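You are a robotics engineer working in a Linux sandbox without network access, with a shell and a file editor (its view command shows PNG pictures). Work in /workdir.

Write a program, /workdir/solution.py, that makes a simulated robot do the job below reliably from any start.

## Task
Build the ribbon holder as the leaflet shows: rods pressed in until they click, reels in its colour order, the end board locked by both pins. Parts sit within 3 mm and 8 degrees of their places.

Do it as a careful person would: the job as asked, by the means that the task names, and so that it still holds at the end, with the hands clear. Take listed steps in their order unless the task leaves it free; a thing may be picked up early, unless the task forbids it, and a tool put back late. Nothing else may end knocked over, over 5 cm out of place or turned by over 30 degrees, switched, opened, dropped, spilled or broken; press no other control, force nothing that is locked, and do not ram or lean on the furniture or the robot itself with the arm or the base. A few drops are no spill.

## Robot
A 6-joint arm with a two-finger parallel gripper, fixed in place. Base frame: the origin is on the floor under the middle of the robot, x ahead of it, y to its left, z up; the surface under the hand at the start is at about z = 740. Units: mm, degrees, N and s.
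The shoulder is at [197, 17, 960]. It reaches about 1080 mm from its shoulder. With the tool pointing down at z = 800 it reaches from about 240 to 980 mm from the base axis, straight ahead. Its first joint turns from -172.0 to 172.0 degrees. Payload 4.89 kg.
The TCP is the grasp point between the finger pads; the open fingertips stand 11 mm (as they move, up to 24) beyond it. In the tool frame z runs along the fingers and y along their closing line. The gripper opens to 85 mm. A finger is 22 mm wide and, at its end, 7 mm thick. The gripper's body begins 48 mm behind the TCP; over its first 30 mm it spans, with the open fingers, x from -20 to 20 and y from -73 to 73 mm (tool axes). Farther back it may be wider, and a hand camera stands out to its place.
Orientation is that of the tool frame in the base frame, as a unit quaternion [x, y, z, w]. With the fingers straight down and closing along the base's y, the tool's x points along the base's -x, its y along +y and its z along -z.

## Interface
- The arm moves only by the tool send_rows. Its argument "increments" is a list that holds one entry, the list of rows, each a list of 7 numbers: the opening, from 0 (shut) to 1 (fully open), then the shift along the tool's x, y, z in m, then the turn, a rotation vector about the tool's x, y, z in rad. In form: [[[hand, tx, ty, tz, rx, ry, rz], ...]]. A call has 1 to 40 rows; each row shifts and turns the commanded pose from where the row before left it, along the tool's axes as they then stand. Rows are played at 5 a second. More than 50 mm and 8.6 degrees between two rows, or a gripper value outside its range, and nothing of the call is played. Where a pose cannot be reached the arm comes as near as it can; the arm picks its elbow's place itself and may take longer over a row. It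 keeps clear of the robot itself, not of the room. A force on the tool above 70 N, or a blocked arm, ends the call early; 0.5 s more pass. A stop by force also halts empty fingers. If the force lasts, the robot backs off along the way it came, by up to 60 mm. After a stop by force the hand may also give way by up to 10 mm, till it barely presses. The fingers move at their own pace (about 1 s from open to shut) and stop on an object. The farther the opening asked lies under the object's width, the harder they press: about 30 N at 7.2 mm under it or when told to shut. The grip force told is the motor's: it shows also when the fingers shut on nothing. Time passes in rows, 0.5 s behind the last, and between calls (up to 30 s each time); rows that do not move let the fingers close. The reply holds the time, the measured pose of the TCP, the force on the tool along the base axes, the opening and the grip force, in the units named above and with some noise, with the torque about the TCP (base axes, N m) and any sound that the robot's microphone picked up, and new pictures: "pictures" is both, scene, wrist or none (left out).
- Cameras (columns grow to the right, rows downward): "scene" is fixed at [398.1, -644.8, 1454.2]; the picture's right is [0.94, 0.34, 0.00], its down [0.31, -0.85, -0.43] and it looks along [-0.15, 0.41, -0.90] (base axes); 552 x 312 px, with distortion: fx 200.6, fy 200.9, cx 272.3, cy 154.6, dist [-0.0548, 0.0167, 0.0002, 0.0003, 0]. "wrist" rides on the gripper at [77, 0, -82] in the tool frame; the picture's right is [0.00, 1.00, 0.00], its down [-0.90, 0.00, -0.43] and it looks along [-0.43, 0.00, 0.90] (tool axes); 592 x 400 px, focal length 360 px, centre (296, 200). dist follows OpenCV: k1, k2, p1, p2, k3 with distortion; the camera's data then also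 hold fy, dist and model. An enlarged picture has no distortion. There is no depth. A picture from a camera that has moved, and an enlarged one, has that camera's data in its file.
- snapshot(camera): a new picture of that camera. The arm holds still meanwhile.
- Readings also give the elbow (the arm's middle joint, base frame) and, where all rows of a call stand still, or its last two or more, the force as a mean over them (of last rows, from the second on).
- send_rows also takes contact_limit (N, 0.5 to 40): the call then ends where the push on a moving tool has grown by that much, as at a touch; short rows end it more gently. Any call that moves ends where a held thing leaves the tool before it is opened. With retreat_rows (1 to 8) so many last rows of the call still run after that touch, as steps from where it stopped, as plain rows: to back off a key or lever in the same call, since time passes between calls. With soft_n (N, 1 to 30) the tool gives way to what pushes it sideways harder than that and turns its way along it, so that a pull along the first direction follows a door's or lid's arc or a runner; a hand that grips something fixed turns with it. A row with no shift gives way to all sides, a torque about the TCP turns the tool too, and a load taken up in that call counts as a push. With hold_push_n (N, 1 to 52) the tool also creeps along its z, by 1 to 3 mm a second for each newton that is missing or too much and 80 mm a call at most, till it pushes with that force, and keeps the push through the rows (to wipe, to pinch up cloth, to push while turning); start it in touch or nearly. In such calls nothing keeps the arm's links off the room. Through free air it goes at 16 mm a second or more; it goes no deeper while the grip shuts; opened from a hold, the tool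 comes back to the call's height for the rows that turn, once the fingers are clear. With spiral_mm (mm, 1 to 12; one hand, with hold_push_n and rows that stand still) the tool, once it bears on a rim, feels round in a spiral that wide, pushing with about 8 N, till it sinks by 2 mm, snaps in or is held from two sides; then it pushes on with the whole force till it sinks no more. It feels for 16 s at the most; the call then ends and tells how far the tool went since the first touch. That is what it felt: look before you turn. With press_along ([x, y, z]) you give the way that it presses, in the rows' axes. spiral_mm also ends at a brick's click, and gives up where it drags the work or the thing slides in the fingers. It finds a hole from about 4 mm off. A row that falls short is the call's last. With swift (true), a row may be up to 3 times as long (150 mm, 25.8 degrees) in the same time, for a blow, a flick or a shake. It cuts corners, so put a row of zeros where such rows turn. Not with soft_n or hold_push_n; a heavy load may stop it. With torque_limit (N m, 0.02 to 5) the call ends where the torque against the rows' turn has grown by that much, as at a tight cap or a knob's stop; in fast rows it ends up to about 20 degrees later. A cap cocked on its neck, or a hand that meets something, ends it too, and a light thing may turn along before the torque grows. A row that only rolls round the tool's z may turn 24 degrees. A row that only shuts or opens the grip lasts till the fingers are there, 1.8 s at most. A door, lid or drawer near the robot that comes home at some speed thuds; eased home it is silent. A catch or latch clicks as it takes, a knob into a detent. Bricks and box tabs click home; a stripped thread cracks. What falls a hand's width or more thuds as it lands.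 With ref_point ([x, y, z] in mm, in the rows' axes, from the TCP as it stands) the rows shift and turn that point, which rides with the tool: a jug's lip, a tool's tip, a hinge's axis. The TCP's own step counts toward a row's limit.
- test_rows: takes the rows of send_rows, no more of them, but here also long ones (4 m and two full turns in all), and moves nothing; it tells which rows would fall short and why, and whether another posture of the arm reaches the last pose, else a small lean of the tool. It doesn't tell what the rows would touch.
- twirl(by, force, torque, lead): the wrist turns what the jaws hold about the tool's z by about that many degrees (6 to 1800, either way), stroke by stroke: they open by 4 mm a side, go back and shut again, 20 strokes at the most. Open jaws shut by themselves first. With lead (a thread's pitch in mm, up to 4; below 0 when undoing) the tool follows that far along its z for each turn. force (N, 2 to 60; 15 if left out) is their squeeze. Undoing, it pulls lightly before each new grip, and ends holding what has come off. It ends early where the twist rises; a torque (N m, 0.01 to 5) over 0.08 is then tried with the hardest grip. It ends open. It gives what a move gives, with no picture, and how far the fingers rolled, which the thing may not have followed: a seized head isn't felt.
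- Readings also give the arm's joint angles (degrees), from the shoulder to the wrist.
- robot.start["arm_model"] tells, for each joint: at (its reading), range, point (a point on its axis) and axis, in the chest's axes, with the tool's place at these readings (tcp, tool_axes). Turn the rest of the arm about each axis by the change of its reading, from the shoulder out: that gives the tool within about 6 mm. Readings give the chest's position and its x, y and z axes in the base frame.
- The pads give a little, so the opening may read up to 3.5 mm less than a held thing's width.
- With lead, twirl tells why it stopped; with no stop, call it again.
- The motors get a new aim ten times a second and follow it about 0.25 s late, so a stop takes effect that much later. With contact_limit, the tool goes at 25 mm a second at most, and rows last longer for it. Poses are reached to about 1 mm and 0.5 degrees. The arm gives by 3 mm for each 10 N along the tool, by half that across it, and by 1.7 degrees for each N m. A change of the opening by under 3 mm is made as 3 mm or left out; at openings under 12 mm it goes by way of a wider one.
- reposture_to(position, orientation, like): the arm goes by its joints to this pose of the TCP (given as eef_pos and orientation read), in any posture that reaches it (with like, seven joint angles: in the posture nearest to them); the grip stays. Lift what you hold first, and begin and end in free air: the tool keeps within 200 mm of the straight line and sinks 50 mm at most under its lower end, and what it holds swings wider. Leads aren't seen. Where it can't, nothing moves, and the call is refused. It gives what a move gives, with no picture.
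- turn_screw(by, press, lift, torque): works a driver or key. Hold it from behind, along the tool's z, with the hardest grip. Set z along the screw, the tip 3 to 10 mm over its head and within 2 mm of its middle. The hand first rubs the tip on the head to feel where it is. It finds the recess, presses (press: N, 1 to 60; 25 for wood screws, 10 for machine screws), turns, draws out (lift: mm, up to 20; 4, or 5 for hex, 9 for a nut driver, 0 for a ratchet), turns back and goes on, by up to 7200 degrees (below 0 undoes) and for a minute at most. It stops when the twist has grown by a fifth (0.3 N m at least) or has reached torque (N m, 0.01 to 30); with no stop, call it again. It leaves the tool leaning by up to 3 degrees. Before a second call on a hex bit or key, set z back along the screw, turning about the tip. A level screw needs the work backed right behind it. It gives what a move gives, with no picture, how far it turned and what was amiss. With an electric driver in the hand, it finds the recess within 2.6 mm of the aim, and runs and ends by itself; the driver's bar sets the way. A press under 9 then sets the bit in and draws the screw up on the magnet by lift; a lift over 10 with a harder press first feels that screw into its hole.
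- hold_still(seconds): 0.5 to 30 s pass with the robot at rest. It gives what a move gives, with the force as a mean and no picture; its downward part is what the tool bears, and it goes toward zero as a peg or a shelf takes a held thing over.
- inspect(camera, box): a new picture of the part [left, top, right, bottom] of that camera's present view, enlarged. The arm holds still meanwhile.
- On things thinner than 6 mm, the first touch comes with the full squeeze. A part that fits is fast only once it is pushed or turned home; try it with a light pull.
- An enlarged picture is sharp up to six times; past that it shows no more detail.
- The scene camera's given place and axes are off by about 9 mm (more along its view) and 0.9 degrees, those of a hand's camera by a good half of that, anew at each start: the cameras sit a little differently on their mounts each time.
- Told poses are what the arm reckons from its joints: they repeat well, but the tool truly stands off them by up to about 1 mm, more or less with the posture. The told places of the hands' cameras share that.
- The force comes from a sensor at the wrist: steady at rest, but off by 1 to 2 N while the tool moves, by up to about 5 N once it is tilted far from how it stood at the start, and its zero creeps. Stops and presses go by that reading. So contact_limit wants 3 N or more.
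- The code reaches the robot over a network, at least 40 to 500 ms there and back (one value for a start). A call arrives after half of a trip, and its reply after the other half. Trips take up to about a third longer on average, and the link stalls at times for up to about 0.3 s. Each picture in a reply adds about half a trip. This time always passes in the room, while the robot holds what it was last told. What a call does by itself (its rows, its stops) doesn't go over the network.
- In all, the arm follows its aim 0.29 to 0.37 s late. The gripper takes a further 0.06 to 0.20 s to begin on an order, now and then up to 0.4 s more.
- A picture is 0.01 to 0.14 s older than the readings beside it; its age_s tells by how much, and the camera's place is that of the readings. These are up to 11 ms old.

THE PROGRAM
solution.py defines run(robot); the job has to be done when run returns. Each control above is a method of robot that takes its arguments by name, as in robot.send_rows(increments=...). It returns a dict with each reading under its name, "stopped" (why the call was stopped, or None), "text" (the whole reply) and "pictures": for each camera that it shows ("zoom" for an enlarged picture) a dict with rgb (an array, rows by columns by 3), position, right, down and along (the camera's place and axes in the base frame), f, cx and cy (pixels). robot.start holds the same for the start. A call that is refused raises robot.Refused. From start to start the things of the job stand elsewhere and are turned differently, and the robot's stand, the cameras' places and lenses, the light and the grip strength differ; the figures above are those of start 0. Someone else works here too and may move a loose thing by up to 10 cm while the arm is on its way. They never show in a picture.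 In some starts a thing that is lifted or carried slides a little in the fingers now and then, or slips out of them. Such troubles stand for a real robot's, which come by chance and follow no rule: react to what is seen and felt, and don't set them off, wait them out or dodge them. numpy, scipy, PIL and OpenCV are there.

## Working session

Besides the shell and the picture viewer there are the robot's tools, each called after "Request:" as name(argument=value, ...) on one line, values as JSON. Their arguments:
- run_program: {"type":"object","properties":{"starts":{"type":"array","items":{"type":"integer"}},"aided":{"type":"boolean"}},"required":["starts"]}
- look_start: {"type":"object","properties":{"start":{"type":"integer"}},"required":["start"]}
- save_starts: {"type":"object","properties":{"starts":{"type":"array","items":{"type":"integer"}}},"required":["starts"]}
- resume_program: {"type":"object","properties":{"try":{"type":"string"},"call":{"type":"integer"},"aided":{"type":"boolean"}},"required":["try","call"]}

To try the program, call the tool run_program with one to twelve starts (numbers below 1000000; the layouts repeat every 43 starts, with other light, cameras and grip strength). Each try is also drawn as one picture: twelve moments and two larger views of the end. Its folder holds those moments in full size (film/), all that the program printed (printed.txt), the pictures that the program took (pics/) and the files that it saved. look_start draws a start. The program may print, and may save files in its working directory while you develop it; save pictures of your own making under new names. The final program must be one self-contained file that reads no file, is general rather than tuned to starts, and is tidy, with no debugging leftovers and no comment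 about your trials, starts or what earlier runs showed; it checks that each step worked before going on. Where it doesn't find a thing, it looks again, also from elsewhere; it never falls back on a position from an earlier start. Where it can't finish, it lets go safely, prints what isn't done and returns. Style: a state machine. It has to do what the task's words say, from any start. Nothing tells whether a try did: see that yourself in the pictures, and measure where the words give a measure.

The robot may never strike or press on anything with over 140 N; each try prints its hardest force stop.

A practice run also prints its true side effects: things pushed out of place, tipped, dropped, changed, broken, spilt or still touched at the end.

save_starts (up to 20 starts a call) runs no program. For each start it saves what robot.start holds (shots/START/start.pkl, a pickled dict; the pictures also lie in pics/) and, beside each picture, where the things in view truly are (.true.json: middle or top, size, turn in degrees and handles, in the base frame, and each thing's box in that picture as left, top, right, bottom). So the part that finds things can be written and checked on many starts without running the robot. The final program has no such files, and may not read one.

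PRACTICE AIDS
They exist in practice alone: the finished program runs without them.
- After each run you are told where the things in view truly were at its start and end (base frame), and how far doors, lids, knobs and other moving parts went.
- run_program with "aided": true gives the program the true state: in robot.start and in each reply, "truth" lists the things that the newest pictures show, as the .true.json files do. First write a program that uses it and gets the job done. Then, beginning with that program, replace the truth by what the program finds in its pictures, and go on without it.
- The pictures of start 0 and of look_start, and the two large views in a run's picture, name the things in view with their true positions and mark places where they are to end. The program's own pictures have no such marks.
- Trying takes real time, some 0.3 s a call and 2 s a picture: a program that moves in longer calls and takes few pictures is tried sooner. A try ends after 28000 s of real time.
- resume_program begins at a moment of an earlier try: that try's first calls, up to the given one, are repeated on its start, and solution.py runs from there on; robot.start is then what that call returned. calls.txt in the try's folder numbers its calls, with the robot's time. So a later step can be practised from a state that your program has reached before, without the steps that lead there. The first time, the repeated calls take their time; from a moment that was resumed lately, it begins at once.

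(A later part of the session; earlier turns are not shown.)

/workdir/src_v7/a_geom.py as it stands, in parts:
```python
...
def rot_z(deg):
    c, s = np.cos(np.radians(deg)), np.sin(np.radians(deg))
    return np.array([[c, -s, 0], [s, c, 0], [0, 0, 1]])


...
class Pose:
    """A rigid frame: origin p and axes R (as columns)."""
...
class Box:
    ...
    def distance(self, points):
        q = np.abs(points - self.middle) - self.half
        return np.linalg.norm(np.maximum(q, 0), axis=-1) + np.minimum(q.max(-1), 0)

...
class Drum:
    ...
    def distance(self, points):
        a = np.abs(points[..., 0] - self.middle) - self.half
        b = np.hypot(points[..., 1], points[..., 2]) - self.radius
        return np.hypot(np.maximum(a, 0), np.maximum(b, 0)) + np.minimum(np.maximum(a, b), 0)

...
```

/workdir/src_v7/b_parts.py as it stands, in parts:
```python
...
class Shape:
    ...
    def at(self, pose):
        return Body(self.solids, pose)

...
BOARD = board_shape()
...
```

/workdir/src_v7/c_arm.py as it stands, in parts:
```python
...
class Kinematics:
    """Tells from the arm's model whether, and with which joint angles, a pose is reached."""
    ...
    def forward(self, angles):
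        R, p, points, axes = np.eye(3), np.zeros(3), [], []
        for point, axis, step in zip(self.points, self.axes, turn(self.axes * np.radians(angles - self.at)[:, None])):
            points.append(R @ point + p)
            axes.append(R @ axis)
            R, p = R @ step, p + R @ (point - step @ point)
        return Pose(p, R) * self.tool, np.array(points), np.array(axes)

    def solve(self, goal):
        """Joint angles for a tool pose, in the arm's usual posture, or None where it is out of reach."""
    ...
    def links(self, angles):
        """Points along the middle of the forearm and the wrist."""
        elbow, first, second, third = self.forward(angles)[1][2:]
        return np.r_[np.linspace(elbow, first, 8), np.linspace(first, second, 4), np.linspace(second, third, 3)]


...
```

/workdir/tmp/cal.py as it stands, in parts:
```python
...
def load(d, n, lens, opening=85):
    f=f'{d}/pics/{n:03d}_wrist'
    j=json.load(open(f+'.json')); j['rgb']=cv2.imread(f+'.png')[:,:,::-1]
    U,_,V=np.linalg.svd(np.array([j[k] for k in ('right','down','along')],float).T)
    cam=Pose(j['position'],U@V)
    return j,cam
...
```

Request:
resume_program(try="041_start93278", call=207, aided=true)

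```text
start 93278: the program ran to its end; ended at 412 s after 1 calls; force stops 0; side effects: rh green is still touched; picture: runs/044_start93278/film.png
truly, at the start (base frame, mm): locking pin middle [444.0, 456.0, 761.0], turned -3.0 degrees; locking pin middle [406.0, 251.0, 766.0], turned -125.0 degrees; end board middle [310.0, 216.0, 791.0], turned -125.0 degrees; red ribbon reel middle [417.0, 857.0, 776.0], turned 168.0 degrees; yellow ribbon reel middle [320.0, 763.0, 776.0], turned 168.0 degrees; green ribbon reel middle [422.0, 917.0, 776.0], turned 168.0 degrees; blue ribbon reel middle [326.0, 835.0, 776.0], turned 168.0 degrees; purple ribbon reel middle [406.0, 736.0, 776.0], turned 168.0 degrees; orange ribbon reel middle [332.0, 907.0, 776.0], turned 168.0 degrees; pink ribbon reel middle [412.0, 798.0, 776.0], turned 168.0 degrees; holder rod middle [323.0, 328.0, 771.0], turned 53.0 degrees; holder rod middle [365.0, 298.0, 771.0], turned 53.0 degrees
truly, at the end (base frame, mm): locking pin middle [444.0, 456.0, 761.0], turned -3.0 degrees; locking pin middle [406.0, 253.0, 766.0], turned -125.0 degrees; end board middle [310.0, 217.0, 791.0], turned -125.0 degrees; red ribbon reel middle [387.0, 635.0, 791.0], turned -4.0 degrees; yellow ribbon reel middle [387.0, 610.0, 792.0], turned -16.0 degrees; green ribbon reel middle [388.0, 529.0, 795.0], turned -19.0 degrees; blue ribbon reel middle [326.0, 835.0, 776.0], turned -142.0 degrees; purple ribbon reel middle [463.0, 632.0, 791.0], turned 178.0 degrees; orange ribbon reel middle [463.0, 596.0, 791.0], turned 3.0 degrees; pink ribbon reel middle [463.0, 562.0, 791.0], turned 179.0 degrees; holder rod middle [387.0, 593.0, 793.0], turned -35.0 degrees; holder rod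 middle [463.0, 593.0, 792.0], turned 2.0 degrees; rod rest middle [352.0, 276.0, 755.0], turned -125.0 degrees; ribbon holder leaflet middle [627.0, 665.0, 873.0], turned -94.0 degrees; reel cradle middle [370.0, 831.0, 748.0], turned -95.0 degrees
{'time_s': 411.8, 'eef_pos': [385.4, 512.2, 810.0], 'orientation': [0.664, -0.609, -0.247, -0.356], 'ft_force': [-1.4, -1.3, -10.0], 'gripper_width': 53.6, 'grip_force': 37.1, 'stopped': "stopped in row 4: the force on the tool changed by as much as was asked; the commanded pose now lies on the row's line, as far along as the tool got"}
time_s: 411.8
eef_pos: [385.4, 512.2, 810.0]
orientation: [0.664, -0.609, -0.247, -0.356]
ft_force: [-1.4, -1.3, -10.0]
wrist_torque: [0.22, 0.18, 0.26]
gripper_width: 53.6
grip_force: 37.1
joint angles: [29.7, 39.7, 0.0, 130.0, 206.9, 51.7, -52.0]
elbow: [292.9, 141.0, 1287.1]
joints allow a turn about the tool's z of: [220.0, -120.0]
the forearm leant on something, up to 17 N
chest position: [-0.0, 0.3, 959.9]
chest axes: [[1.0, 0.0, 0.0], [0.0, 1.0, -0.0001], [0.0, 0.0001, 1.0]]
hardest press of base, trunk or arm so far: 89 N
stops so far: 3
stopped in row 4: the force on the tool changed 
yellow ribbon reel [387.0, 610.0, 792.0] 89 None
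green ribbon reel [388.0, 529.0, 795.0] 93 None
holder rod [387.0, 593.0, 793.0] 89 None
holder rod [463.0, 593.0, 792.0] 90 None
rod rest [352.0, 276.0, 755.0] 0 None
```

```bash
cd /workdir && ./build.sh && sed -n 1,50p src/c_arm.py; sed -n 1,332p src/h_job.py; grep -l "blocked\|leant" runs/*/trace.txt | head -30
```

```text
# ---------------------------------------------------------------- the arm

class Kinematics:
    """Tells from the arm's model whether, and with which joint angles, a pose is reached."""

    JOINTS = [0, 1, 3, 4, 5, 6]
    SPARE = np.array([[4, 4, 14, 6, 8, 4], [4, 4, 5, 6, 8, 4]])

    def __init__(self, start):
        model = start["arm_model"]
        chest = Pose(start["chest position"], np.array(start["chest axes"], float).T)
        self.at = np.array(model["at"], float)[self.JOINTS]
        self.points = chest.at(np.array(model["point"], float)[self.JOINTS])
        self.axes = unit(np.array(model["axis"], float)[self.JOINTS] @ chest.R.T)
        self.tool = chest * Pose(model["tcp"], np.array(model["tool_axes"], float).T)
        low, high = np.array(model["range"], float)[self.JOINTS].T
        self.low, self.high = low + self.SPARE[0], high - self.SPARE[1]
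        self.centre = self.points[0] * (1, 1, 0)

    def forward(self, angles):
        R, p, points, axes = np.eye(3), np.zeros(3), [], []
        for point, axis, step in zip(self.points, self.axes, turn(self.axes * np.radians(angles - self.at)[:, None])):
            points.append(R @ point + p)
            axes.append(R @ axis)
            R, p = R @ step, p + R @ (point - step @ point)
        return Pose(p, R) * self.tool, np.array(points), np.array(axes)

    def solve(self, goal):
        """Joint angles for a tool pose, in the arm's usual posture, or None where it is out of reach."""
        swing = wrap(heading(goal.p - self.centre) - heading(self.tool.p - self.centre))
        roll = heading(goal.R[:, 1]) - heading(self.tool.R[:, 1])
        angles = self.at + (swing, 0, 0, 0, 0, swing - roll)
        for _ in range(20):
            pose, points, axes = self.forward(angles)
            error = np.r_[goal.p - pose.p, 300 * rotvec_of(goal.R @ pose.R.T)]
            if np.linalg.norm(error) < 1.0:
                angles[[0, 5]] = wrap(angles[[0, 5]])
                return angles if np.all((angles >= self.low) & (angles <= self.high)) else None
            J = np.c_[np.cross(axes, pose.p - points), 300 * axes].T
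            step = np.degrees(np.linalg.solve(J.T @ J + 25 * np.eye(6), J.T @ error))
            angles += step * min(1.0, 20.0 / np.abs(step).max())
        return None

    def links(self, angles):
        """Points along the middle of the forearm and the wrist."""
        elbow, first, second, third = self.forward(angles)[1][2:]
        return np.r_[np.linspace(elbow, first, 8), np.linspace(first, second, 4), np.linspace(second, third, 3)]



# ---------------------------------------------------------------- the job

MOST_TRIES, MOST_BUMPS = 24, 8
# kind: how far a part may be seen to stand out of its place, and how often it is pressed if it stands out farther
SEATING = {"rod": (2.0, 1), "reel": (2.0, 4), "board": (1.5, 4), "pin": (2.0, 3)}
# what a fit raises where a picture shows too little of a shape
UNUSABLE_FIT = (ValueError, IndexError, cv2.error)


class NoWay(Exception):
    """The arm has no clear way to a pose."""


class Job:
    """A state machine: each state is a method that returns the next state."""

    def __init__(self, robot):
        self.arm, self.lens = Arm(robot), Lens()
        self.steps, self.room = leaflet_steps(), None
        self.overview = []
        self.step = self.thing = self.grasp = self.held = self.mounting = self.site = self.left_at = None
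        self.proud, self.jams, self.bumps = 0.0, 0, 0

    def run(self):
        state = self.seek_holder
        while state is not None:
            try:
                state = state()
            except Slipped:
                state = self.after_slip
            except (Bumped, NoWay, self.arm.robot.Refused, *UNUSABLE_FIT):
                state = self.after_bump

    # ------------------------------------------------------------ moving and looking

    def shot(self):
        return Shot(self.arm.reply["pictures"]["wrist"], self.arm.pose, self.arm.width, self.lens)

    def hand(self):
        """Points over the hand and what it holds, in the tool frame."""
        points = hand_points(max(self.arm.width, self.arm.opening))
        return points if self.held is None else np.r_[points, self.held.at(self.thing.shape.extremes)]

    def arm_fits(self, pose):
        angles = self.arm.kinematics.solve(pose)
        if angles is None or self.room.leaflet is None:
            return angles is not None
        return LEAFLET.at(self.room.leaflet).distance(self.arm.kinematics.links(angles)).min() > 65

    def paths(self, goal, detour):
        """Yields clear ways up, across and down to the goal, the lowest first. A detour turns the hand over the holder."""
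        arm, start, bodies, points = self.arm, self.arm.aim, self.room.bodies(), self.hand()
        over_holder = [Pose(self.room.holder.at((100, -60, 260)), pose.R) for pose in (start, goal)]
        for height in np.arange(min(start.p[2], goal.p[2]), max(start.p[2], goal.p[2], 1080) + 20, 20):
            first, last = (Pose((*pose.p[:2], max(pose.p[2], height)), pose.R) for pose in (start, goal))
            stops = [first] + over_holder * detour + [last]
            across = [pose for a, b in zip(stops, stops[1:]) for pose in arm.swing(a, b, 40)]
            swept = (pose.at(points) for pose in [first] + across)
            if all(clearance(bodies, hand) > 14 and hand[:, 2].min() > TABLE_Z + 55 for hand in swept):
                up = arm.steps(start, first, 25) + [first] if first.p[2] > start.p[2] + 0.5 else []
                down = [last, last] + arm.steps(last, goal, 25) if last.p[2] > goal.p[2] + 0.5 else []
                if all(clearance(bodies, pose.at(points)) > 1 for pose in down) and all(map(self.arm_fits, across[::2])):
                    yield up + across + down

    def route(self, goal, then=()):
        """Poses that lead to the goal and that the robot can follow, with those that come then; or None."""
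        paths = chain(islice(self.paths(goal, False), 2), islice(self.paths(goal, True), 1)) if self.arm_fits(goal) else ()
        return next((poses for poses in paths if self.arm.allows(poses + list(then))), None)

    def go(self, goal, pictures="none"):
        poses = self.route(goal)
        if poses is None:
            raise NoWay()
        self.arm.glide(poses, 1, pictures)

    def look_at(self, target, distance, yaws, pitches=(5, 20, -12, 35)):
        """A shot of the target from the first of these directions that is open and that the arm can take, or None."""
        facing, bodies = heading(-self.room.holder.R[:, 0]), self.room.bodies()

        def blocked(goal):
            sight = np.outer(np.arange(38, 160, 4), unit(goal.at(CAMERA.p) - target))
            return distance_to(bodies, target + sight).min() < 0

        goals = [viewpoint(target, distance, facing + yaw, pitch) for yaw, pitch in grid(yaws, pitches)]
        for goal in sorted(goals, key=blocked):
            poses = self.route(goal) if clearance(bodies, goal.at(self.hand())) > 25 else None
            if poses is not None:
                self.arm.glide(poses, 1, "wrist")
                return self.shot()
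        return None

    # ------------------------------------------------------------ planning

    def mounting_for(self, held, margin):
        """How the present part, so held, goes into its place with the hand clear of all else; or None."""
        bodies, holder = self.room.bodies(self.thing), self.room.holder
        on, _, off = OPENINGS[self.step.shape.kind]
        for mounting in mountings(self.step, partway=margin < 1):
            outside, entry = way_in(self.step.shape, mounting)
            tools = [holder * mounting.shifted(shift) * held.inv() for shift in (0, entry / 4, entry / 2, entry, outside)]
            checks = [(tools[0], off)] + [(tool, on) for tool in tools]
            if all(clearance(bodies, tool.at(hand_points(opening))) > margin for tool, opening in checks):
                if self.arm_fits(tools[0]) and self.arm_fits(tools[-1]):
                    return mounting
        return None

    def has_access(self, pose, grasp, bodies, margin):
        """Whether the hand can come down to the present part and shut on it, in a way that has not failed before."""
        tool = pose * grasp.tool
        if tool.R[2, 2] > -0.66 or abs(tool.R[2, 1]) > 0.45:
            return False
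        if any(tool.near(other, 8, 9) for other in self.step.failed):
            return False
        spread = np.concatenate([rise(tool, height).at(hand_points(grasp.wide)) for height in (0, 12, 28, 48)])
        swept = np.r_[tool.at(hand_points(grasp.on)), spread]
        return (swept[:, 2].min() > TABLE_Z + 0.8 and distance_to(bodies, swept).min() > margin
                and self.step.shape.at(pose).distance(spread).min() > 0)

    def mounting_grasps(self, place):
        """Yields (pose of the part, grasp) for the ways to take the present part there that serve to mount it."""
        kind, bodies = self.step.shape.kind, self.room.bodies(self.thing)
        on, wide, off = OPENINGS[kind]
        ways = product(likenesses(kind, place, self.room.holder), holds(kind))
        options = sorted(((a + b, pose, tool) for (a, pose), (b, tool) in ways), key=lambda option: option[0])
        for opening, margin, tight in ((wide, 4.0, 1.2), (on + 9, 1.0, 0.3)):
            mountable = {}
            for _, pose, tool in options:
                grasp = Grasp(tool, on, opening, off, True)
                if mountable.get(tool, True) and self.has_access(pose, grasp, bodies, margin):
                    mountable[tool] = mountable.get(tool) or self.mounting_for(tool.inv(), tight) is not None
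                    if mountable[tool] and self.arm_fits(pose * tool):
                        yield pose, grasp

    def shifting_grasps(self, place):
        """Yields (pose of the part, grasp) for the ways to take the present part there just to set it down elsewhere."""
        shape, bodies = self.step.shape, self.room.bodies(self.thing)
        options = sorted(((a / 3 + b, pose, tool, width) for a, pose in likenesses(shape.kind, place, self.room.holder)
                          for b, tool, width in pinches(shape, pose)), key=lambda option: option[0])
        for spare, margin in ((13, 2.0), (8, 0.5), (8, -2.5)):
            for _, pose, tool, width in options:
                grasp = Grasp(tool, width, width + spare, width + 10, False)
                if self.has_access(pose, grasp, bodies, margin) and self.arm_fits(pose * tool):
                    yield pose, grasp

    def places(self):
        """Yields poses on bare table for the held part, first those at which it can be taken to be mounted."""
        shape, bodies, points = self.step.shape, self.room.bodies(), hand_points(self.grasp.off)
        spots, others = self.room.free_spots(self.thing.pose.p)[:5], []
        for rank, resting in restings(shape, self.held, self.grasp.on):
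            turned = [Pose(R=rot_z(yaw)) * resting for yaw in range(0, 360, 45)]
            turned.sort(key=lambda pose: pose.gap(self.arm.pose * self.held)[1])
            for place in (pose.shifted(spot) for spot in spots for pose in turned):
                tool = place * self.held.inv()
                if distance_to(bodies, np.r_[tool.at(points), place.at(shape.extremes)]).min() > 12 and self.arm_fits(tool):
                    if rank < 2 and any(self.mounting_grasps(place)):
                        yield place
                    else:
                        others.append(place)
        yield from others

    # ------------------------------------------------------------ states: getting to know the room

    def seek_holder(self):
        arm, centre = self.arm, self.arm.kinematics.centre
        bearing = reel_bearing(arm.robot.start["pictures"]["scene"], centre)
        bearing = heading(arm.pose.p - centre) if bearing is None else bearing
        for reach, aside in grid((500, 620), (0, -35, 35, -70, 70)):
            goal = Pose(centre + rot_z(bearing + aside) @ (reach, 0, 1050), hand_down(bearing + aside))
            poses = arm.swing(arm.aim, goal, 40)
            if arm.allows(poses):
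                arm.glide(poses, 1, "wrist")
                shot = self.shot()
                holder = find_holder(shot)
                if holder is not None:
                    self.room, self.overview = Room(Pose((*holder.p[:2], TABLE_Z), holder.R)), [shot]
                    return self.calibrate
        return self.finish

    def calibrate(self):
        """Looks at the holder from several sides, to learn its pose and how the camera sits."""
        room, shots = self.room, self.overview
        shots += [self.look_at(room.holder.at((65, 90, 0)), 460, (-80, -50, 0))]
        room.leaflet = find_leaflet([shot for shot in shots if shot], room.holder)
        middle = room.holder.at((65, 0, 30))
        for yaw, pitches in ((-55, (5, 15)), (0, (-15, -5)), (55, (5, -5)), (0, (25, 15))):
            shots.append(self.look_at(middle, 290, (yaw, 0.6 * yaw), pitches))
        shots.append(self.look_at(middle, 230, (0,), (0, 10)))
        shots[:] = [shot for shot in shots if shot]
        guess = Guess(room.holder, (15, 15, 1), (0.1, 0.1, 3))
        room.holder = fit_edges(shots, HOLDER, guess, (16, 12, 9, 6, 4, 3, 2, 2), lens=self.lens)
        self.lens.balance = white_balance(shots, room.holder)
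        for shot in shots:
            shot.colours.clear()
        return self.survey

    def survey(self):
        room = self.room
        views = (((-200, -30), 370, (0, -30, 30)), ((230, 60), 380, (0, -40, -80)), ((390, 0), 380, (-85, -120, -50, 180)))
        shots = [self.look_at(room.holder.at((*spot, 30)), distance, yaws, (-5, 10, 25)) for spot, distance, yaws in views]
        shots = [shot for shot in shots if shot]
        room.leaflet = find_leaflet(self.overview + shots, room.holder) or room.leaflet
        for step in sorted(self.steps, key=lambda step: step.shape.kind != "reel"):
            if step.shape is not ROD:
                room.discover(step.shape, self.overview[:1] + shots)
        room.note_cradle()
        room.note_table(self.overview + shots)
        return self.study_rest

    def study_rest(self):
        """Takes two close looks at the board and the rest in which it stands."""
        room, shots = self.room, []
        board = next((thing for thing in room.loose if thing.shape is BOARD), None)
        for yaws, back in (((-40, 0, 40), 40), ((-95, -125, 75, -65), 70)):
            if board is not None:
                shot = self.look_at(board.pose.p - back * room.holder.R[:, 0], 260, yaws)
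                shots += [shot] * (shot is not None)
                if shot is not None and not room.confirm(board, shot):
                    room.loose.remove(board)
                    board = room.discover(BOARD, shots)
        if board is not None and shots:
            room.note_rest(board.pose, shots)
        return self.next_step

    # ------------------------------------------------------------ states: taking a part

    def next_step(self):
        self.step = next((step for step in self.steps if not step.done), None)
        if self.step is None:
            return self.finish
        self.step.tries += 1
        if self.step.tries > MOST_TRIES:
            return self.finish
        return self.locate if self.step.lead is None else self.search

    def locate(self):
        """Takes a close look, from the side, at where the part was last seen."""
        room, shape = self.room, self.step.shape
        self.thing = next((thing for thing in room.loose if thing.shape is shape), None)
        if self.thing is None:
            return self.sweep
        yaws = {"board": (-50, -130, 50, 0), "reel": (-35, 35, 0, -70)}.get(shape.kind, (-75, 75, -110, -40, 0, 180))
        shot = self.look_at(self.thing.pose.p, 215, yaws)
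        return self.approach if shot is None or self.still_there(shot) else self.next_step

    def still_there(self, shot):
        """Whether the shot shows the present part where it was. If not, that is where a search will begin."""
        if self.room.confirm(self.thing, shot):
            return True
        self.room.loose.remove(self.thing)
        self.step.follow(self.thing.pose.p)
        return False

    def search(self):
        """Looks from three sides at where the part may lie, and once more if the views only half show it."""
        room, step = self.room, self.step
        spot, step.lead = np.array([*step.lead[:2], TABLE_Z + 20]), None
        step.searched.append(spot)
        shots = [self.look_at(spot, 320, yaws) for yaws in ((-20, 0, -45), (-100, -75, -130, -160), (60, 30, 90, 130, 175))]
        thing = room.discover(step.shape, [shot for shot in shots if shot], fallen=True)
        if thing is not None and (len(thing.shots) < 2 or np.linalg.norm((thing.pose.p - spot)[:2]) > 120):
            if step.follow(thing.pose.p):
                room.loose.remove(thing)
        return self.next_step

    def sweep(self):
        """Looks over the whole table, from two sides, for a sign of the part."""
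        room, step = self.room, self.step
        if step.views is None:
            first = (step.searched or [room.holder.at((-200 if step.shape.kind == "reel" else 330, -20, 20))])[0]
            spots = room.holder.at(grid((-330, -140, 50, 250, 450), (-130, 130), [20]))
            spots = spots[np.argsort(np.linalg.norm(spots - first, axis=1))]
            step.views = [(spot, yaw) for yaw in (-20, -110) for spot in spots]
        while step.views:
            spot, yaw = step.views.pop(0)
            shot = self.look_at(spot, 360, yaw + np.array([0, -40, 40, -90, 90, 180]))
            sightings = room.sightings(shot, [shot], step.shape, True) if shot else []
            for share, pose in sorted(sightings, key=lambda found: -found[0]):
                if share > 0.4 and room.has_room(step.shape, pose) and step.follow(pose.p):
                    return self.next_step
        return self.finish

    def approach(self):
        """Goes to just above the part and looks again, till the hand stands right."""
        arm, thing = self.arm, self.thing
        refused = []
        for pose, grasp in chain(self.mounting_grasps(thing.pose), self.shifting_grasps(thing.pose)):
            tool, arm.opening = pose * grasp.tool, grasp.wide
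            if len(refused) < 90 and not any(tool.near(other, 25, 6) for other in refused):
                leeway = [rise(tool, height).shifted(6 * np.r_[way, 0]) for height in (0, 30, 60) for way in COMPASS[::6]]
                poses = self.route(rise(tool, 48), leeway)
                if poses is not None:
                    break
                refused.append(tool)
        else:
            return self.finish
        thing.pose, self.grasp = pose, grasp
        for _ in range(3):
            arm.glide(poses, 1, "wrist")
            if not self.still_there(self.shot()):
                break
            above = rise(thing.pose * grasp.tool, 48)
            if above.near(arm.pose, 5, 20):
                return self.take
            if not above.near(arm.pose, 25, 20):
                return self.next_step
            poses = arm.steps(arm.aim, above, 10)
        self.step.failed.append(tool)
        return self.next_step

    def take(self):
        arm, step, thing, grasp = self.arm, self.step, self.thing, self.grasp
        tool = thing.pose * grasp.tool
        arm.move(rise(tool, 42))
        if arm.feel(tool, 5) or arm.pose.gap(tool)[0] < 2.5:
            arm.grip(0)
            if abs(arm.width - grasp.on) < 3.5:
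                self.room.loose.remove(thing)
                self.held, arm.held_width = grasp.tool.inv().shifted(arm.pose.local(tool.p) * (1, 0, 1)), arm.width
                self.jams, self.left_at, step.presses, step.searched, step.views = 0, None, 0, [], None
                free = arm.aim.shifted(self.room.way_out(thing))
                if (free.near(arm.aim, 1, 1) or arm.feel(free, 20)) and arm.feel(rise(free, 22), 20):
                    return self.carry if grasp.mounts else self.put_down
                arm.move(tool)
                self.held = None
                self.room.loose.insert(0, thing)
            arm.grip(grasp.wide)
        step.failed.append(tool)
        arm.move(rise(arm.pose, 42))
        return self.next_step
```

View /workdir/runs/043_start93278/film.png

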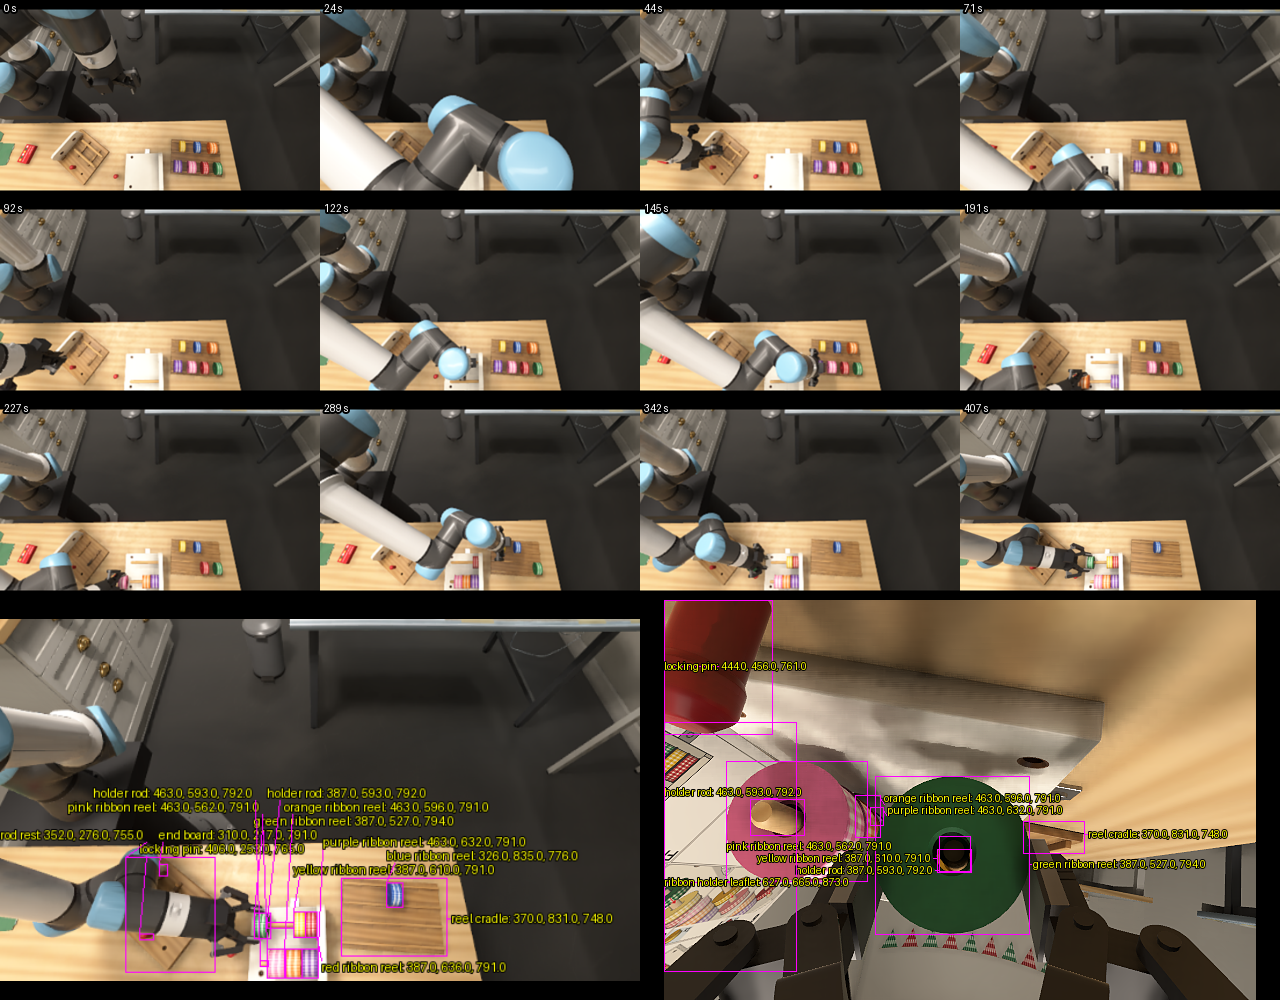

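```bash
cd /workdir && sed -n 140,200p src/b_parts.py; sed -n 1,86p src/f_room.py; sed -n 160,195p src/f_room.py; sed -n 155,185p src/a_geom.py; ls shots | head -3; python3 - <<'EOF'
import pickle,glob,numpy as np
np.set_printoptions(suppress=True,precision=1,linewidth=200)
for f in sorted(glob.glob('/workdir/shots/*/start.pkl'))[:2]:
    s=pickle.load(open(f,'rb')); m=s['arm_model']
    print(f); 
    for k,v in m.items(): print(k,v)
EOF
```

```text
            [Drum(-67.5, -55.5, 4.5), Drum(-55.5, 65, 6), Drum(65, 68.5, 4)])
PIN = Shape("pin", "red",
            lathe([(-10.5, 0), (-10.5, 7.95), (10, 7.95), (11.3, 8.95), (17.2, 8.95), (21.5, 5), (21.5, 0)]),
            [Drum(-21.5, -10.5, 4), Drum(-10.5, 11.3, 7.95), Drum(11.3, 17.2, 8.95), Drum(17.2, 21.5, 5)],
            skin(-10.5, 18, 8, 0), "glossy red")


# ---------------------------------------------------------------- the hand

CAMERA = Pose((77, 0, -82), np.array([[0, 1, 0], [-0.9027, 0, -0.4302], [-0.4302, 0, 0.9027]]).T)
FULL_OPENING = 85.0


def fingertip(opening):
    """How far the fingertips stand beyond the TCP."""
    return np.sqrt(57.5 ** 2 - (opening / 2 - 5.65) ** 2) - 33.0


def finger_pieces(opening):
    """The convex pieces of both fingers, each as two rectangles (half x, y from, y to, z) to loft between."""
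    y, z = opening / 2.0, fingertip(opening)
    knuckle_y, knuckle_z = (np.interp(opening, (12, 54, 85), values) for values in ((58, 64, 66), (-72, -82, -93)))
    link_y, link_z = y + 7 + (6.2 - y) * 0.35, z - 44.5 + (-38.5 - z) * 0.35
    pieces = [((11, y, y + 7.5, z), (11, y, y + 7.5, z - 38)),
              ((7.5, y + 7, y + 13.5, z - 6), (12, y + 1, y + 26, z - 38)),
              ((13.5, y + 1, y + 27, z - 38), (13.5, y + 1, y + 31, z - 52)),
              ((13.5, y + 1, y + 14, z - 40), (17.5, link_y - 8, link_y + 8, link_z)),
              ((17.5, link_y - 8, link_y + 8, link_z), (19.5, 6, 21, -88)),
              ((13.5, y + 17, y + 32, z - 50), (14, knuckle_y - 8, knuckle_y + 7, knuckle_z - 5))]
    return pieces + [tuple((h, -b, -a, z) for h, a, b, z in piece) for piece in pieces]


def loft(piece, counts):
    """Points through a lofted piece."""
    s, t, u = grid(*(np.linspace(0, 1, n) for n in counts)).T
    half, low, high, z = np.outer(piece[0], 1 - u) + np.outer(piece[1], u)
    return np.c_[half * (2 * s - 1), low + (high - low) * t, z]


@lru_cache(maxsize=64)
def hand_points(opening):
    """Points over the fingers, palm, camera and wrist, in the tool frame."""
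    points = [loft(piece, (4, 2, 9) if k % 6 < 2 else (4, 2, 5)) for k, piece in enumerate(finger_pieces(opening))]
    points.append(loft(((15, -20, 20, -49), (19, -44, 44, -90)), (3, 6, 4)))
    points.append(grid((-59, -47, -35), (-18, 0, 18), (-86, -108, -130)))
    points.append(grid((-15, 0, 15), (-16, 0, 16), (0, -14, -28)) @ rot_y(-25.5).T + (77, 0, -84))
    t = np.radians(np.arange(0, 360, 20))
    for radius, z in ((38, -100), (39, -125), (46, -150), (48, -180), (62, -205), (62, -245), (62, -295)):
        points.append(np.c_[radius * np.cos(t), radius * np.sin(t), z + 0 * t])
    return np.concatenate(points)


def hand_down(yaw, pitch=0.0):
    """Tool axes with the fingers down and the camera facing the heading yaw; a pitch lowers the camera."""
    return rot_z(yaw) @ np.diag([-1.0, 1, -1]) @ rot_y(-pitch)


# ---------------------------------------------------------------- what is where

# The rest's frame: x points to the slot in which the board stands; the rods lie in grooves, their pegs the other way.
REST_SOLIDS = [Box((-100, -88, 0), (100, 88, 15)), Box((0, -70, 0), (13, 16, 31)), Box((-69, -70, 0), (-56, 16, 31)),
               Box((56, -68, 0), (88, -42, 28)), Box((56, 42, 0), (88, 68, 28))]
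REST_SLOT = Pose((72, 0, 0))
REST_GROOVES = [Pose((-26.5, y, 31), rot_z(-1.5)) for y in (-2, -54)]
CRADLE_SOLIDS = [Box((-120, -80, 0), (120, 80, 14))]

# kind: how high over the table its lowest point may be: on the table, in its seat, on a plate
LEVELS = {"rod": (0, 25, 14.5), "reel": (0, 9, 14.5), "board": (0, 15, 14), "pin": (0, 5, 14.5)}
# kind: the share of its outline that a picture has to bear out
PROOF = {"rod": 0.66, "reel": 0.45, "board": 0.45, "pin": 0.45}


def alike(shape, a, b):
    """Whether two poses of a part are much the same."""
    axes = np.abs(np.diag(a.R.T @ b.R)) if shape is not PIN else np.diag(a.R.T @ b.R)
    return np.linalg.norm(a.p - b.p) < 5 and axes[0] > 0.985 and (shape is not BOARD or a.R[:, 2] @ b.R[:, 2] > 0.985)


class Thing:
    """A part that has been seen, with the shots that show it where it now is."""

    def __init__(self, shape, pose, shots=(), trust=0.0):
        self.shape, self.pose, self.shots, self.trust = shape, pose, list(shots), trust

    @property
    def body(self):
        return self.shape.at(self.pose)


class Room:
    """The holder, the leaflet, the rest, the cradle and the parts, as last seen."""

    def __init__(self, holder):
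        self.holder, self.leaflet, self.rest, self.cradle = holder, None, None, None
        self.loose, self.mounted = [], []
        self.cells = self.bare = None

    def bodies(self, without=None):
        bodies = [HOLDER.at(self.holder)] + [thing.body for thing in self.loose + self.mounted if thing is not without]
        bodies += [LEAFLET.at(self.leaflet)] if self.leaflet else []
        bodies += [Body(CRADLE_SOLIDS, self.cradle)] if self.cradle else []
        return bodies + ([Body(REST_SOLIDS, self.rest)] if self.rest else [])

    def note_table(self, shots):
        """Notes which cells of a plan of the table some shot shows to be bare wood."""
        self.cells = self.holder.at(grid(np.arange(-400, 600, 10), np.arange(-300, 400, 10), [0]))
        self.bare = np.zeros(len(self.cells), bool)
        for shot in shots:
            pixels = shot.project(self.cells)
            self.bare |= (shot.sample(shot.colour("wood"), pixels) > 0.5) & shot.shows(pixels)

    def free_spots(self, point):
        """Places on the table with room round them, apart from each other; those near the point come first."""
        free = self.bare & (distance_to(self.bodies(), self.cells + 8 * UP) > 5)
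        space = 10 * distance_transform_edt(np.pad(free.reshape(100, -1), 1))[1:-1, 1:-1].ravel()
        spots = [point * (1, 1, 0) + TABLE_Z * UP]
        for k in np.argsort(np.linalg.norm(self.cells - point, axis=1) / 10 - np.minimum(space, 120)):
            if space[k] > 60 and np.linalg.norm(spots - self.cells[k], axis=1).min() > 70:
                spots.append(self.cells[k])
        return spots[1:]

    def note_cradle(self):
        """The cradle is known from the reels that lie in it."""
        poses = [thing.pose for thing in self.loose if thing.shape.kind == "reel"]
        if len(poses) > 3:
            along = sum(pose.R[:, 0] * np.sign(pose.R[:, 0] @ self.holder.R[:, 0]) for pose in poses)
            self.cradle = Pose((*np.mean([pose.p[:2] for pose in poses], 0), TABLE_Z), rot_z(heading(along)))

    def note_rest(self, board, shots):
        """The rest is known from the board in its slot; adds the rods that the shots show in its grooves."""
        if board.R[2, 2] < 0.95 or BOARD.bottom(board) < TABLE_Z + 8:
            return
        R = rot_z(heading(board.R[:, 0]) + (0 if board.R[:, 0] @ self.holder.R[:, 0] > 0 else 180))
        self.rest = Pose((*board.p[:2], TABLE_Z), R) * REST_SLOT.inv()
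        for groove in REST_GROOVES:
            others = self.bodies()
            pose = settle(shots, ROD, self.rest * groove, others, (8, 6, 4, 3, 2), 1.0)
            showing = [shot for shot in shots if np.prod(borne_out(shot, ROD, pose, others)) > 0.55]
            if showing:
                self.loose.append(Thing(ROD, pose, showing, trust=2.0))

        thing.pose, thing.shots = pose, [old for old in shots if borne_out(old, shape, pose, others)[0] > 0.4]
        return True

    def way_out(self, thing):
        """How a part has to be drawn along the rods before it can be lifted: it may be caught on one, or in its hole."""
        rods = [rod.pose.at(grid(np.arange(-60, 69, 4), [0], [0])) for rod in self.mounted if rod.shape is ROD]
        axes = np.concatenate(rods + [self.holder.at(grid([-6], (-ROD_Y, ROD_Y), [ROD_Z]))])
        passing = axes - np.arange(0, 41, 8)[:, None, None] * UP
        shifts = np.outer(np.arange(0, 150, 4), self.holder.R[:, 0])
        return next((shift for shift in shifts if thing.body.distance(passing - shift).min() > 7), shifts[0])

    def stands_proud(self, step, shot):
        """How far the shot shows a part short of its place along its way in, or None where it is not on that way."""
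        shape, others, out = step.shape, self.bodies(), -self.holder.R @ step.inward
        place = (self.holder * step.place).shifted(-1.0 * UP * (shape.kind == "reel"))
        length = ROD_END - step.place.p[0] + 8 if shape.kind == "reel" else 14
        shifts = np.arange(-3, length, 0.5)
        scores = edge_contrast(shot, shape, place, np.outer(shifts, out), others) - 0.001 * np.abs(shifts)
        start = place.shifted(shifts[scores.argmax()] * out)
        guess = Guess(start, 0.5 + 1.5 * np.abs(step.inward), (0.5, 0.5, 0.5), self.holder.R)
        pose = fit_edges([shot], shape, guess, (4, 3, 2), others)
        return float((pose.p - place.p) @ out) if np.prod(borne_out(shot, shape, pose, others)) > 0.45 else None


def clearance(bodies, points):
    """The least distance from the points to the bodies and the table."""
    return min(distance_to(bodies, points).min(), points[..., 2].min() - TABLE_Z)
    def corners(self):
        return np.array([(x, y, z) for x in (-self.half, self.half) for y, z in self.outline])


class Body:
    """Solids placed in the room."""

    def __init__(self, solids, pose):
        self.solids, self.pose = solids, pose
        corners = pose.at(np.concatenate([solid.corners() for solid in solids]))
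        self.low, self.high = corners.min(0) - 1, corners.max(0) + 1

    def distance(self, points):
        points = self.pose.local(points)
        return np.min([solid.distance(points) for solid in self.solids], axis=0)


def distance_to(bodies, points, limit=30.0):
    """The distance of each point to the nearest body, told up to the limit."""
    flat = points.reshape(-1, 3)
    nearest = np.full(len(flat), limit)
    if len(flat):
        low, high = flat.min(0) - limit, flat.max(0) + limit
        for body in bodies:
            if np.all(body.low < high) and np.all(body.high > low):
                near = np.all((flat > body.low - limit) & (flat < body.high + limit), 1)
                nearest[near] = np.minimum(nearest[near], body.distance(flat[near]))
    return nearest.reshape(points.shape[:-1])
0
1
10
/workdir/shots/0/start.pkl
at [-83.0, 3.6, 0.0, 100.51, 104.08, 90.0, -83.02]
range [[-170.0, 170.0], [-95.0, 112.0], [0.0, 0.0], [2.0, 164.0], [-66.0, 273.0], [-170.0, 170.0], [-175.0, 175.0]]
point [[60.0, 0.0, 0.0], [197.0, 16.8, 0.0], [197.0, 16.8, 0.0], [70.2, -25.6, 424.2], [116.5, -403.0, 328.6], [242.6, -387.5, 328.6], [254.7, -486.7, 228.6]]
axis [[0.0, 0.0, 1.0], [0.9926, 0.1218, 0.0], [0.0, 0.0, 0.0], [0.9926, 0.1218, 0.0], [-0.9926, -0.1218, 0.0], [-0.1218, 0.9926, 0.0003], [0.0, 0.0003, -1.0]]
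slides [False, False, False, False, False, False, False]
tcp [254.7, -486.7, 86.6]
tool_axes [[-1.0, -0.0003, 0.0], [-0.0003, 1.0, 0.0003], [0.0, 0.0003, -1.0]]
/workdir/shots/1/start.pkl
at [-60.09, 11.46, 0.0, 87.2, 98.68, 89.82, -60.32]
range [[-170.0, 170.0], [-95.0, 112.0], [0.0, 0.0], [2.0, 164.0], [-66.0, 273.0], [-170.0, 170.0], [-175.0, 175.0]]
point [[60.0, 0.0, 0.0], [179.6, 68.8, 0.0], [179.6, 68.8, 0.0], [108.2, -69.7, 416.5], [301.4, -405.6, 357.5], [411.5, -342.3, 357.5], [461.6, -428.9, 257.5]]
axis [[0.0, 0.0, 1.0], [0.8668, 0.4986, 0.0], [0.0, 0.0, 0.0], [0.8668, 0.4986, 0.0], [-0.8668, -0.4986, 0.0], [-0.4986, 0.8668, -0.0004], [0.0029, 0.0012, -1.0]]
slides [False, False, False, False, False, False, False]
tcp [462.0, -428.7, 115.5]
tool_axes [[-1.0, -0.004, -0.0029], [-0.004, 1.0, 0.0012], [0.0029, 0.0012, -1.0]]
```

```bash
cd /workdir && cat > tmp/armchk.py <<'EOF'
import sys,pickle,numpy as np
sys.path.insert(0,'/workdir')
from solution import *
np.set_printoptions(suppress=True,precision=1,linewidth=200)
s=pickle.load(open('/workdir/shots/0/start.pkl','rb'))
K=Kinematics(s)
a=np.array([29.2, 40.6, 130.4, 208.7, 50.8, -51.8])
pose,pts,axes=K.forward(a)
print(pose.p, pose.R[:,2]); print(pts); print(axes*10)
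print('solve',K.solve(Pose([384.8, 510.0, 808.1],Rotation.from_quat([0.661, -0.608, -0.252, -0.361]).as_matrix())))
for yaw in (-125,-35):
    B=BOARD.at(Pose((310,216,791),rot_z(yaw)))
    L=K.links(a)
    print(yaw,B.distance(L))
print(L)
EOF
python3 tmp/armchk.py; sed -n 92,138p src/b_parts.py
```

```text
[384.2 510.  808.4] [ 0.1  0.8 -0.6]
[[  60.     0.2  960.1]
 [  -7.3  120.7  960.1]
 [ 298.   141.2 1282.8]
 [ 351.5  171.1  895.6]
 [ 289.6  282.   895.6]
 [ 369.2  398.8  895.4]]
[[ 0.   0.  10. ]
 [-4.9  8.7  0. ]
 [-4.9  8.7 -0. ]
 [ 4.9 -8.7  0. ]
 [-6.9 -3.9 -6.1]
 [ 1.1  7.8 -6.1]]
solve [ 29.2  40.7 130.3 208.7  50.8 -51.7]
-125 [460.1 404.2 348.3 292.4 236.6 180.7 124.8  69.   69.   68.6  70.9  77.6  77.6 127.1 190.4]
-35 [456.7 401.7 346.9 292.4 238.4 185.1 133.6  87.2  87.2  70.4  69.4  84.1  84.1  98.1 141.3]
[[ 298.   141.2 1282.8]
 [ 305.7  145.5 1227.5]
 [ 313.3  149.8 1172.2]
 [ 321.   154.  1116.9]
 [ 328.6  158.3 1061.6]
 [ 336.3  162.6 1006.2]
 [ 343.9  166.9  950.9]
 [ 351.5  171.1  895.6]
 [ 351.5  171.1  895.6]
 [ 330.9  208.1  895.6]
 [ 310.2  245.1  895.6]
 [ 289.6  282.   895.6]
 [ 289.6  282.   895.6]
 [ 329.4  340.4  895.5]
 [ 369.2  398.8  895.4]]
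def holder_shape():
    plate = np.array([(-78, 0), (78, 0), (78, PLATE_TOP), (-78, PLATE_TOP)], float)
    edges = prism(plate, 0, PLATE_END, lambda a, b: a[0] == b[0] == 0)
    edges += prism(BOARD_OUTLINE + (0, 50), -18, 0, lambda a, b: a[2] == b[2] == PLATE_TOP)
    for side in (-1, 1):
        edges += rim((PIN_X, side * PIN_Y, PLATE_TOP), UP, 6.05) + rim((0, side * ROD_Y, ROD_Z), (1, 0, 0), 6.7)
    solids = [Box((-18, -78, 0), (PLATE_END, 78, PLATE_TOP)), Box((-18, -78, 0), (0, 78, 66)),
              Box((-18, -70, 0), (0, 70, 80)), Box((-18, -58, 0), (0, 58, UPRIGHT_TOP)),
              Box((42, -101, 0), (66, 101, 4))]
    return Shape("holder", "white", edges, solids)


def board_shape():
    edges = prism(BOARD_OUTLINE, -6, 6)
    for x, y in grid((-6, 6), (-ROD_Y, ROD_Y)):
        edges += rim((x, y, 2), (np.sign(x), 0, 0), 9.0)
    return Shape("board", "white", edges, [Wedge(BOARD_OUTLINE, 6)])


def reel_shape(colour, width):
    """A reel. Seen close up, its bore shows a second edge, at the foot of the chamfer."""
    h = width / 2.0
    inner = h - 1.2
    edges = lathe([(-h, 0), (-h, 27), (-inner, 27), (-inner, 26.9)], (1,)) + lathe([(-inner, 25.5), (inner, 25.5)])
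    edges += lathe([(inner, 26.9), (inner, 27), (h, 27), (h, 0)], (2,))
    bore = []
    for side in (-1, 1):
        edges += rim((side * h, 0, 0), (side, 0, 0), 8.5, CREASE)
        bore += rim((side * (h - 1.5), 0, 0), (side, 0, 0), 7.0, CREASE)
    solids = [Drum(-h, h, 25.5), Drum(-h, -inner, 27), Drum(inner, h, 27)]
    hollow = [Tube(1.5 - h, h - 1.5, 25.5, 7.0), Tube(-h, -inner, 27, 8.5), Tube(inner, h, 27, 8.5)]
    shape = Shape("reel", colour, edges, solids, skin(-h, h, 27, 1))
    shape.close_up = Shape("reel", colour, edges + bore, hollow, shape.skin)
    return shape


def leaflet_shape():
    """A folded card: y points to its back, the printed side leans from its foot to the ridge."""
    outline = np.array([(-96, 0), (96, 0), RIDGE], float)
    return Shape("leaflet", "white", prism(outline, -210, 210), [Wedge(outline, 210)])


RIDGE = (30.0, 265.0)
LEAFLET = leaflet_shape()
HOLDER = holder_shape()
BOARD = board_shape()
ROD = Shape("rod", "pale wood",
```

```bash
cd /workdir && ls -t tmp/*.py *.py | head -50; ls -d src_v*; cat build.sh; sed -n 1,20p src/a_geom.py; sed -n 104,156p src/a_geom.py
```

```text
tmp/armchk.py
solution.py
tmp/final_v7.py
tmp/deep.py
tmp/bd2.py
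tmp/bd.py
tmp/cal5.py
tmp/cal4.py
tmp/calx.py
tmp/site_eval.py
tmp/site_prep.py
tmp/sol37.py
tmp/cap.py
solution_037_clean.py
tmp/cal3.py
tmp/cal2.py
tmp/cal.py
tmp/seq.py
tmp/ih1.py
tmp/ih4.py
tmp/ih3.py
tmp/ih2.py
tmp/leaf43b.py
tmp/leaf43.py
tmp/pinbias.py
tmp/acc2.py
tmp/short_board.py
tmp/l1.py
tmp/p2.py
tmp/p1.py
tmp/short.py
tmp/fin.py
tmp/acc.py
tmp/x2.py
tmp/drop_now.py
tmp/v1.py
tmp/probe.py
tmp/j1.py
tmp/e3.py
tmp/e1.py
tmp/drop.py
tmp/tail.py
tmp/lay.py
tmp/e2.py
tmp/r2.py
tmp/r1.py
tmp/c6.py
tmp/ds.py
tmp/drops.py
tmp/c5.py
src_v1
src_v2
src_v3
src_v4
src_v5
src_v6
src_v7
#!/bin/bash
# usage: build.sh [extra files]  -> solution.py
cd /workdir; cat src/[a-y]_*.py "$@" > solution.py; python3 -m py_compile solution.py
"""Builds the ribbon holder as its leaflet shows: two rods, seven reels, the end board and two pins.

All things are found by fitting their shapes to pictures of the hand camera. Each part is looked at
before it is taken, measured in the fingers before it is put in, and looked at again in its place.
Units are mm, degrees and N. The class Job, at the end, is the state machine.
"""
from functools import lru_cache
from itertools import chain, islice, product

import cv2
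import numpy as np
from scipy.ndimage import distance_transform_edt
from scipy.spatial.transform import Rotation

UP = np.array([0.0, 0.0, 1.0])
TABLE_Z = 740.0


# ---------------------------------------------------------------- geometry

class Box:
    def __init__(self, low, high):
        self.middle, self.half = np.add(high, low) / 2.0, np.subtract(high, low) / 2.0

    def distance(self, points):
        q = np.abs(points - self.middle) - self.half
        return np.linalg.norm(np.maximum(q, 0), axis=-1) + np.minimum(q.max(-1), 0)

    def corners(self):
        return self.middle + self.half * grid((-1, 1), (-1, 1), (-1, 1))


class Drum:
    """A cylinder round the x axis."""

    def __init__(self, start, end, radius):
        self.middle, self.half, self.radius = (start + end) / 2.0, (end - start) / 2.0, radius

    def distance(self, points):
        a = np.abs(points[..., 0] - self.middle) - self.half
        b = np.hypot(points[..., 1], points[..., 2]) - self.radius
        return np.hypot(np.maximum(a, 0), np.maximum(b, 0)) + np.minimum(np.maximum(a, b), 0)

    def corners(self):
        side, t = grid((-1, 1), np.arange(16) * np.pi / 8).T
        return np.c_[self.middle + side * self.half, self.radius * np.cos(t), self.radius * np.sin(t)]


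class Tube(Drum):
    """A cylinder with a bore."""

    def __init__(self, start, end, radius, bore):
        super().__init__(start, end, radius)
        self.bore = bore

    def distance(self, points):
        return np.maximum(super().distance(points), self.bore - np.hypot(points[..., 1], points[..., 2]))


class Wedge:
    """A convex outline in y and z, drawn out along x to either side."""

    def __init__(self, outline, half):
        self.outline, self.half = np.array(outline, float), half
        self.normals = unit((np.roll(self.outline, -1, 0) - self.outline)[:, ::-1] * (1, -1))

    def distance(self, points):
        a = np.abs(points[..., 0]) - self.half
        b = (points[..., 1:] @ self.normals.T - (self.outline * self.normals).sum(1)).max(-1)
        return np.hypot(np.maximum(a, 0), np.maximum(b, 0)) + np.minimum(np.maximum(a, b), 0)

    def corners(self):
        return np.array([(x, y, z) for x in (-self.half, self.half) for y, z in self.outline])
```

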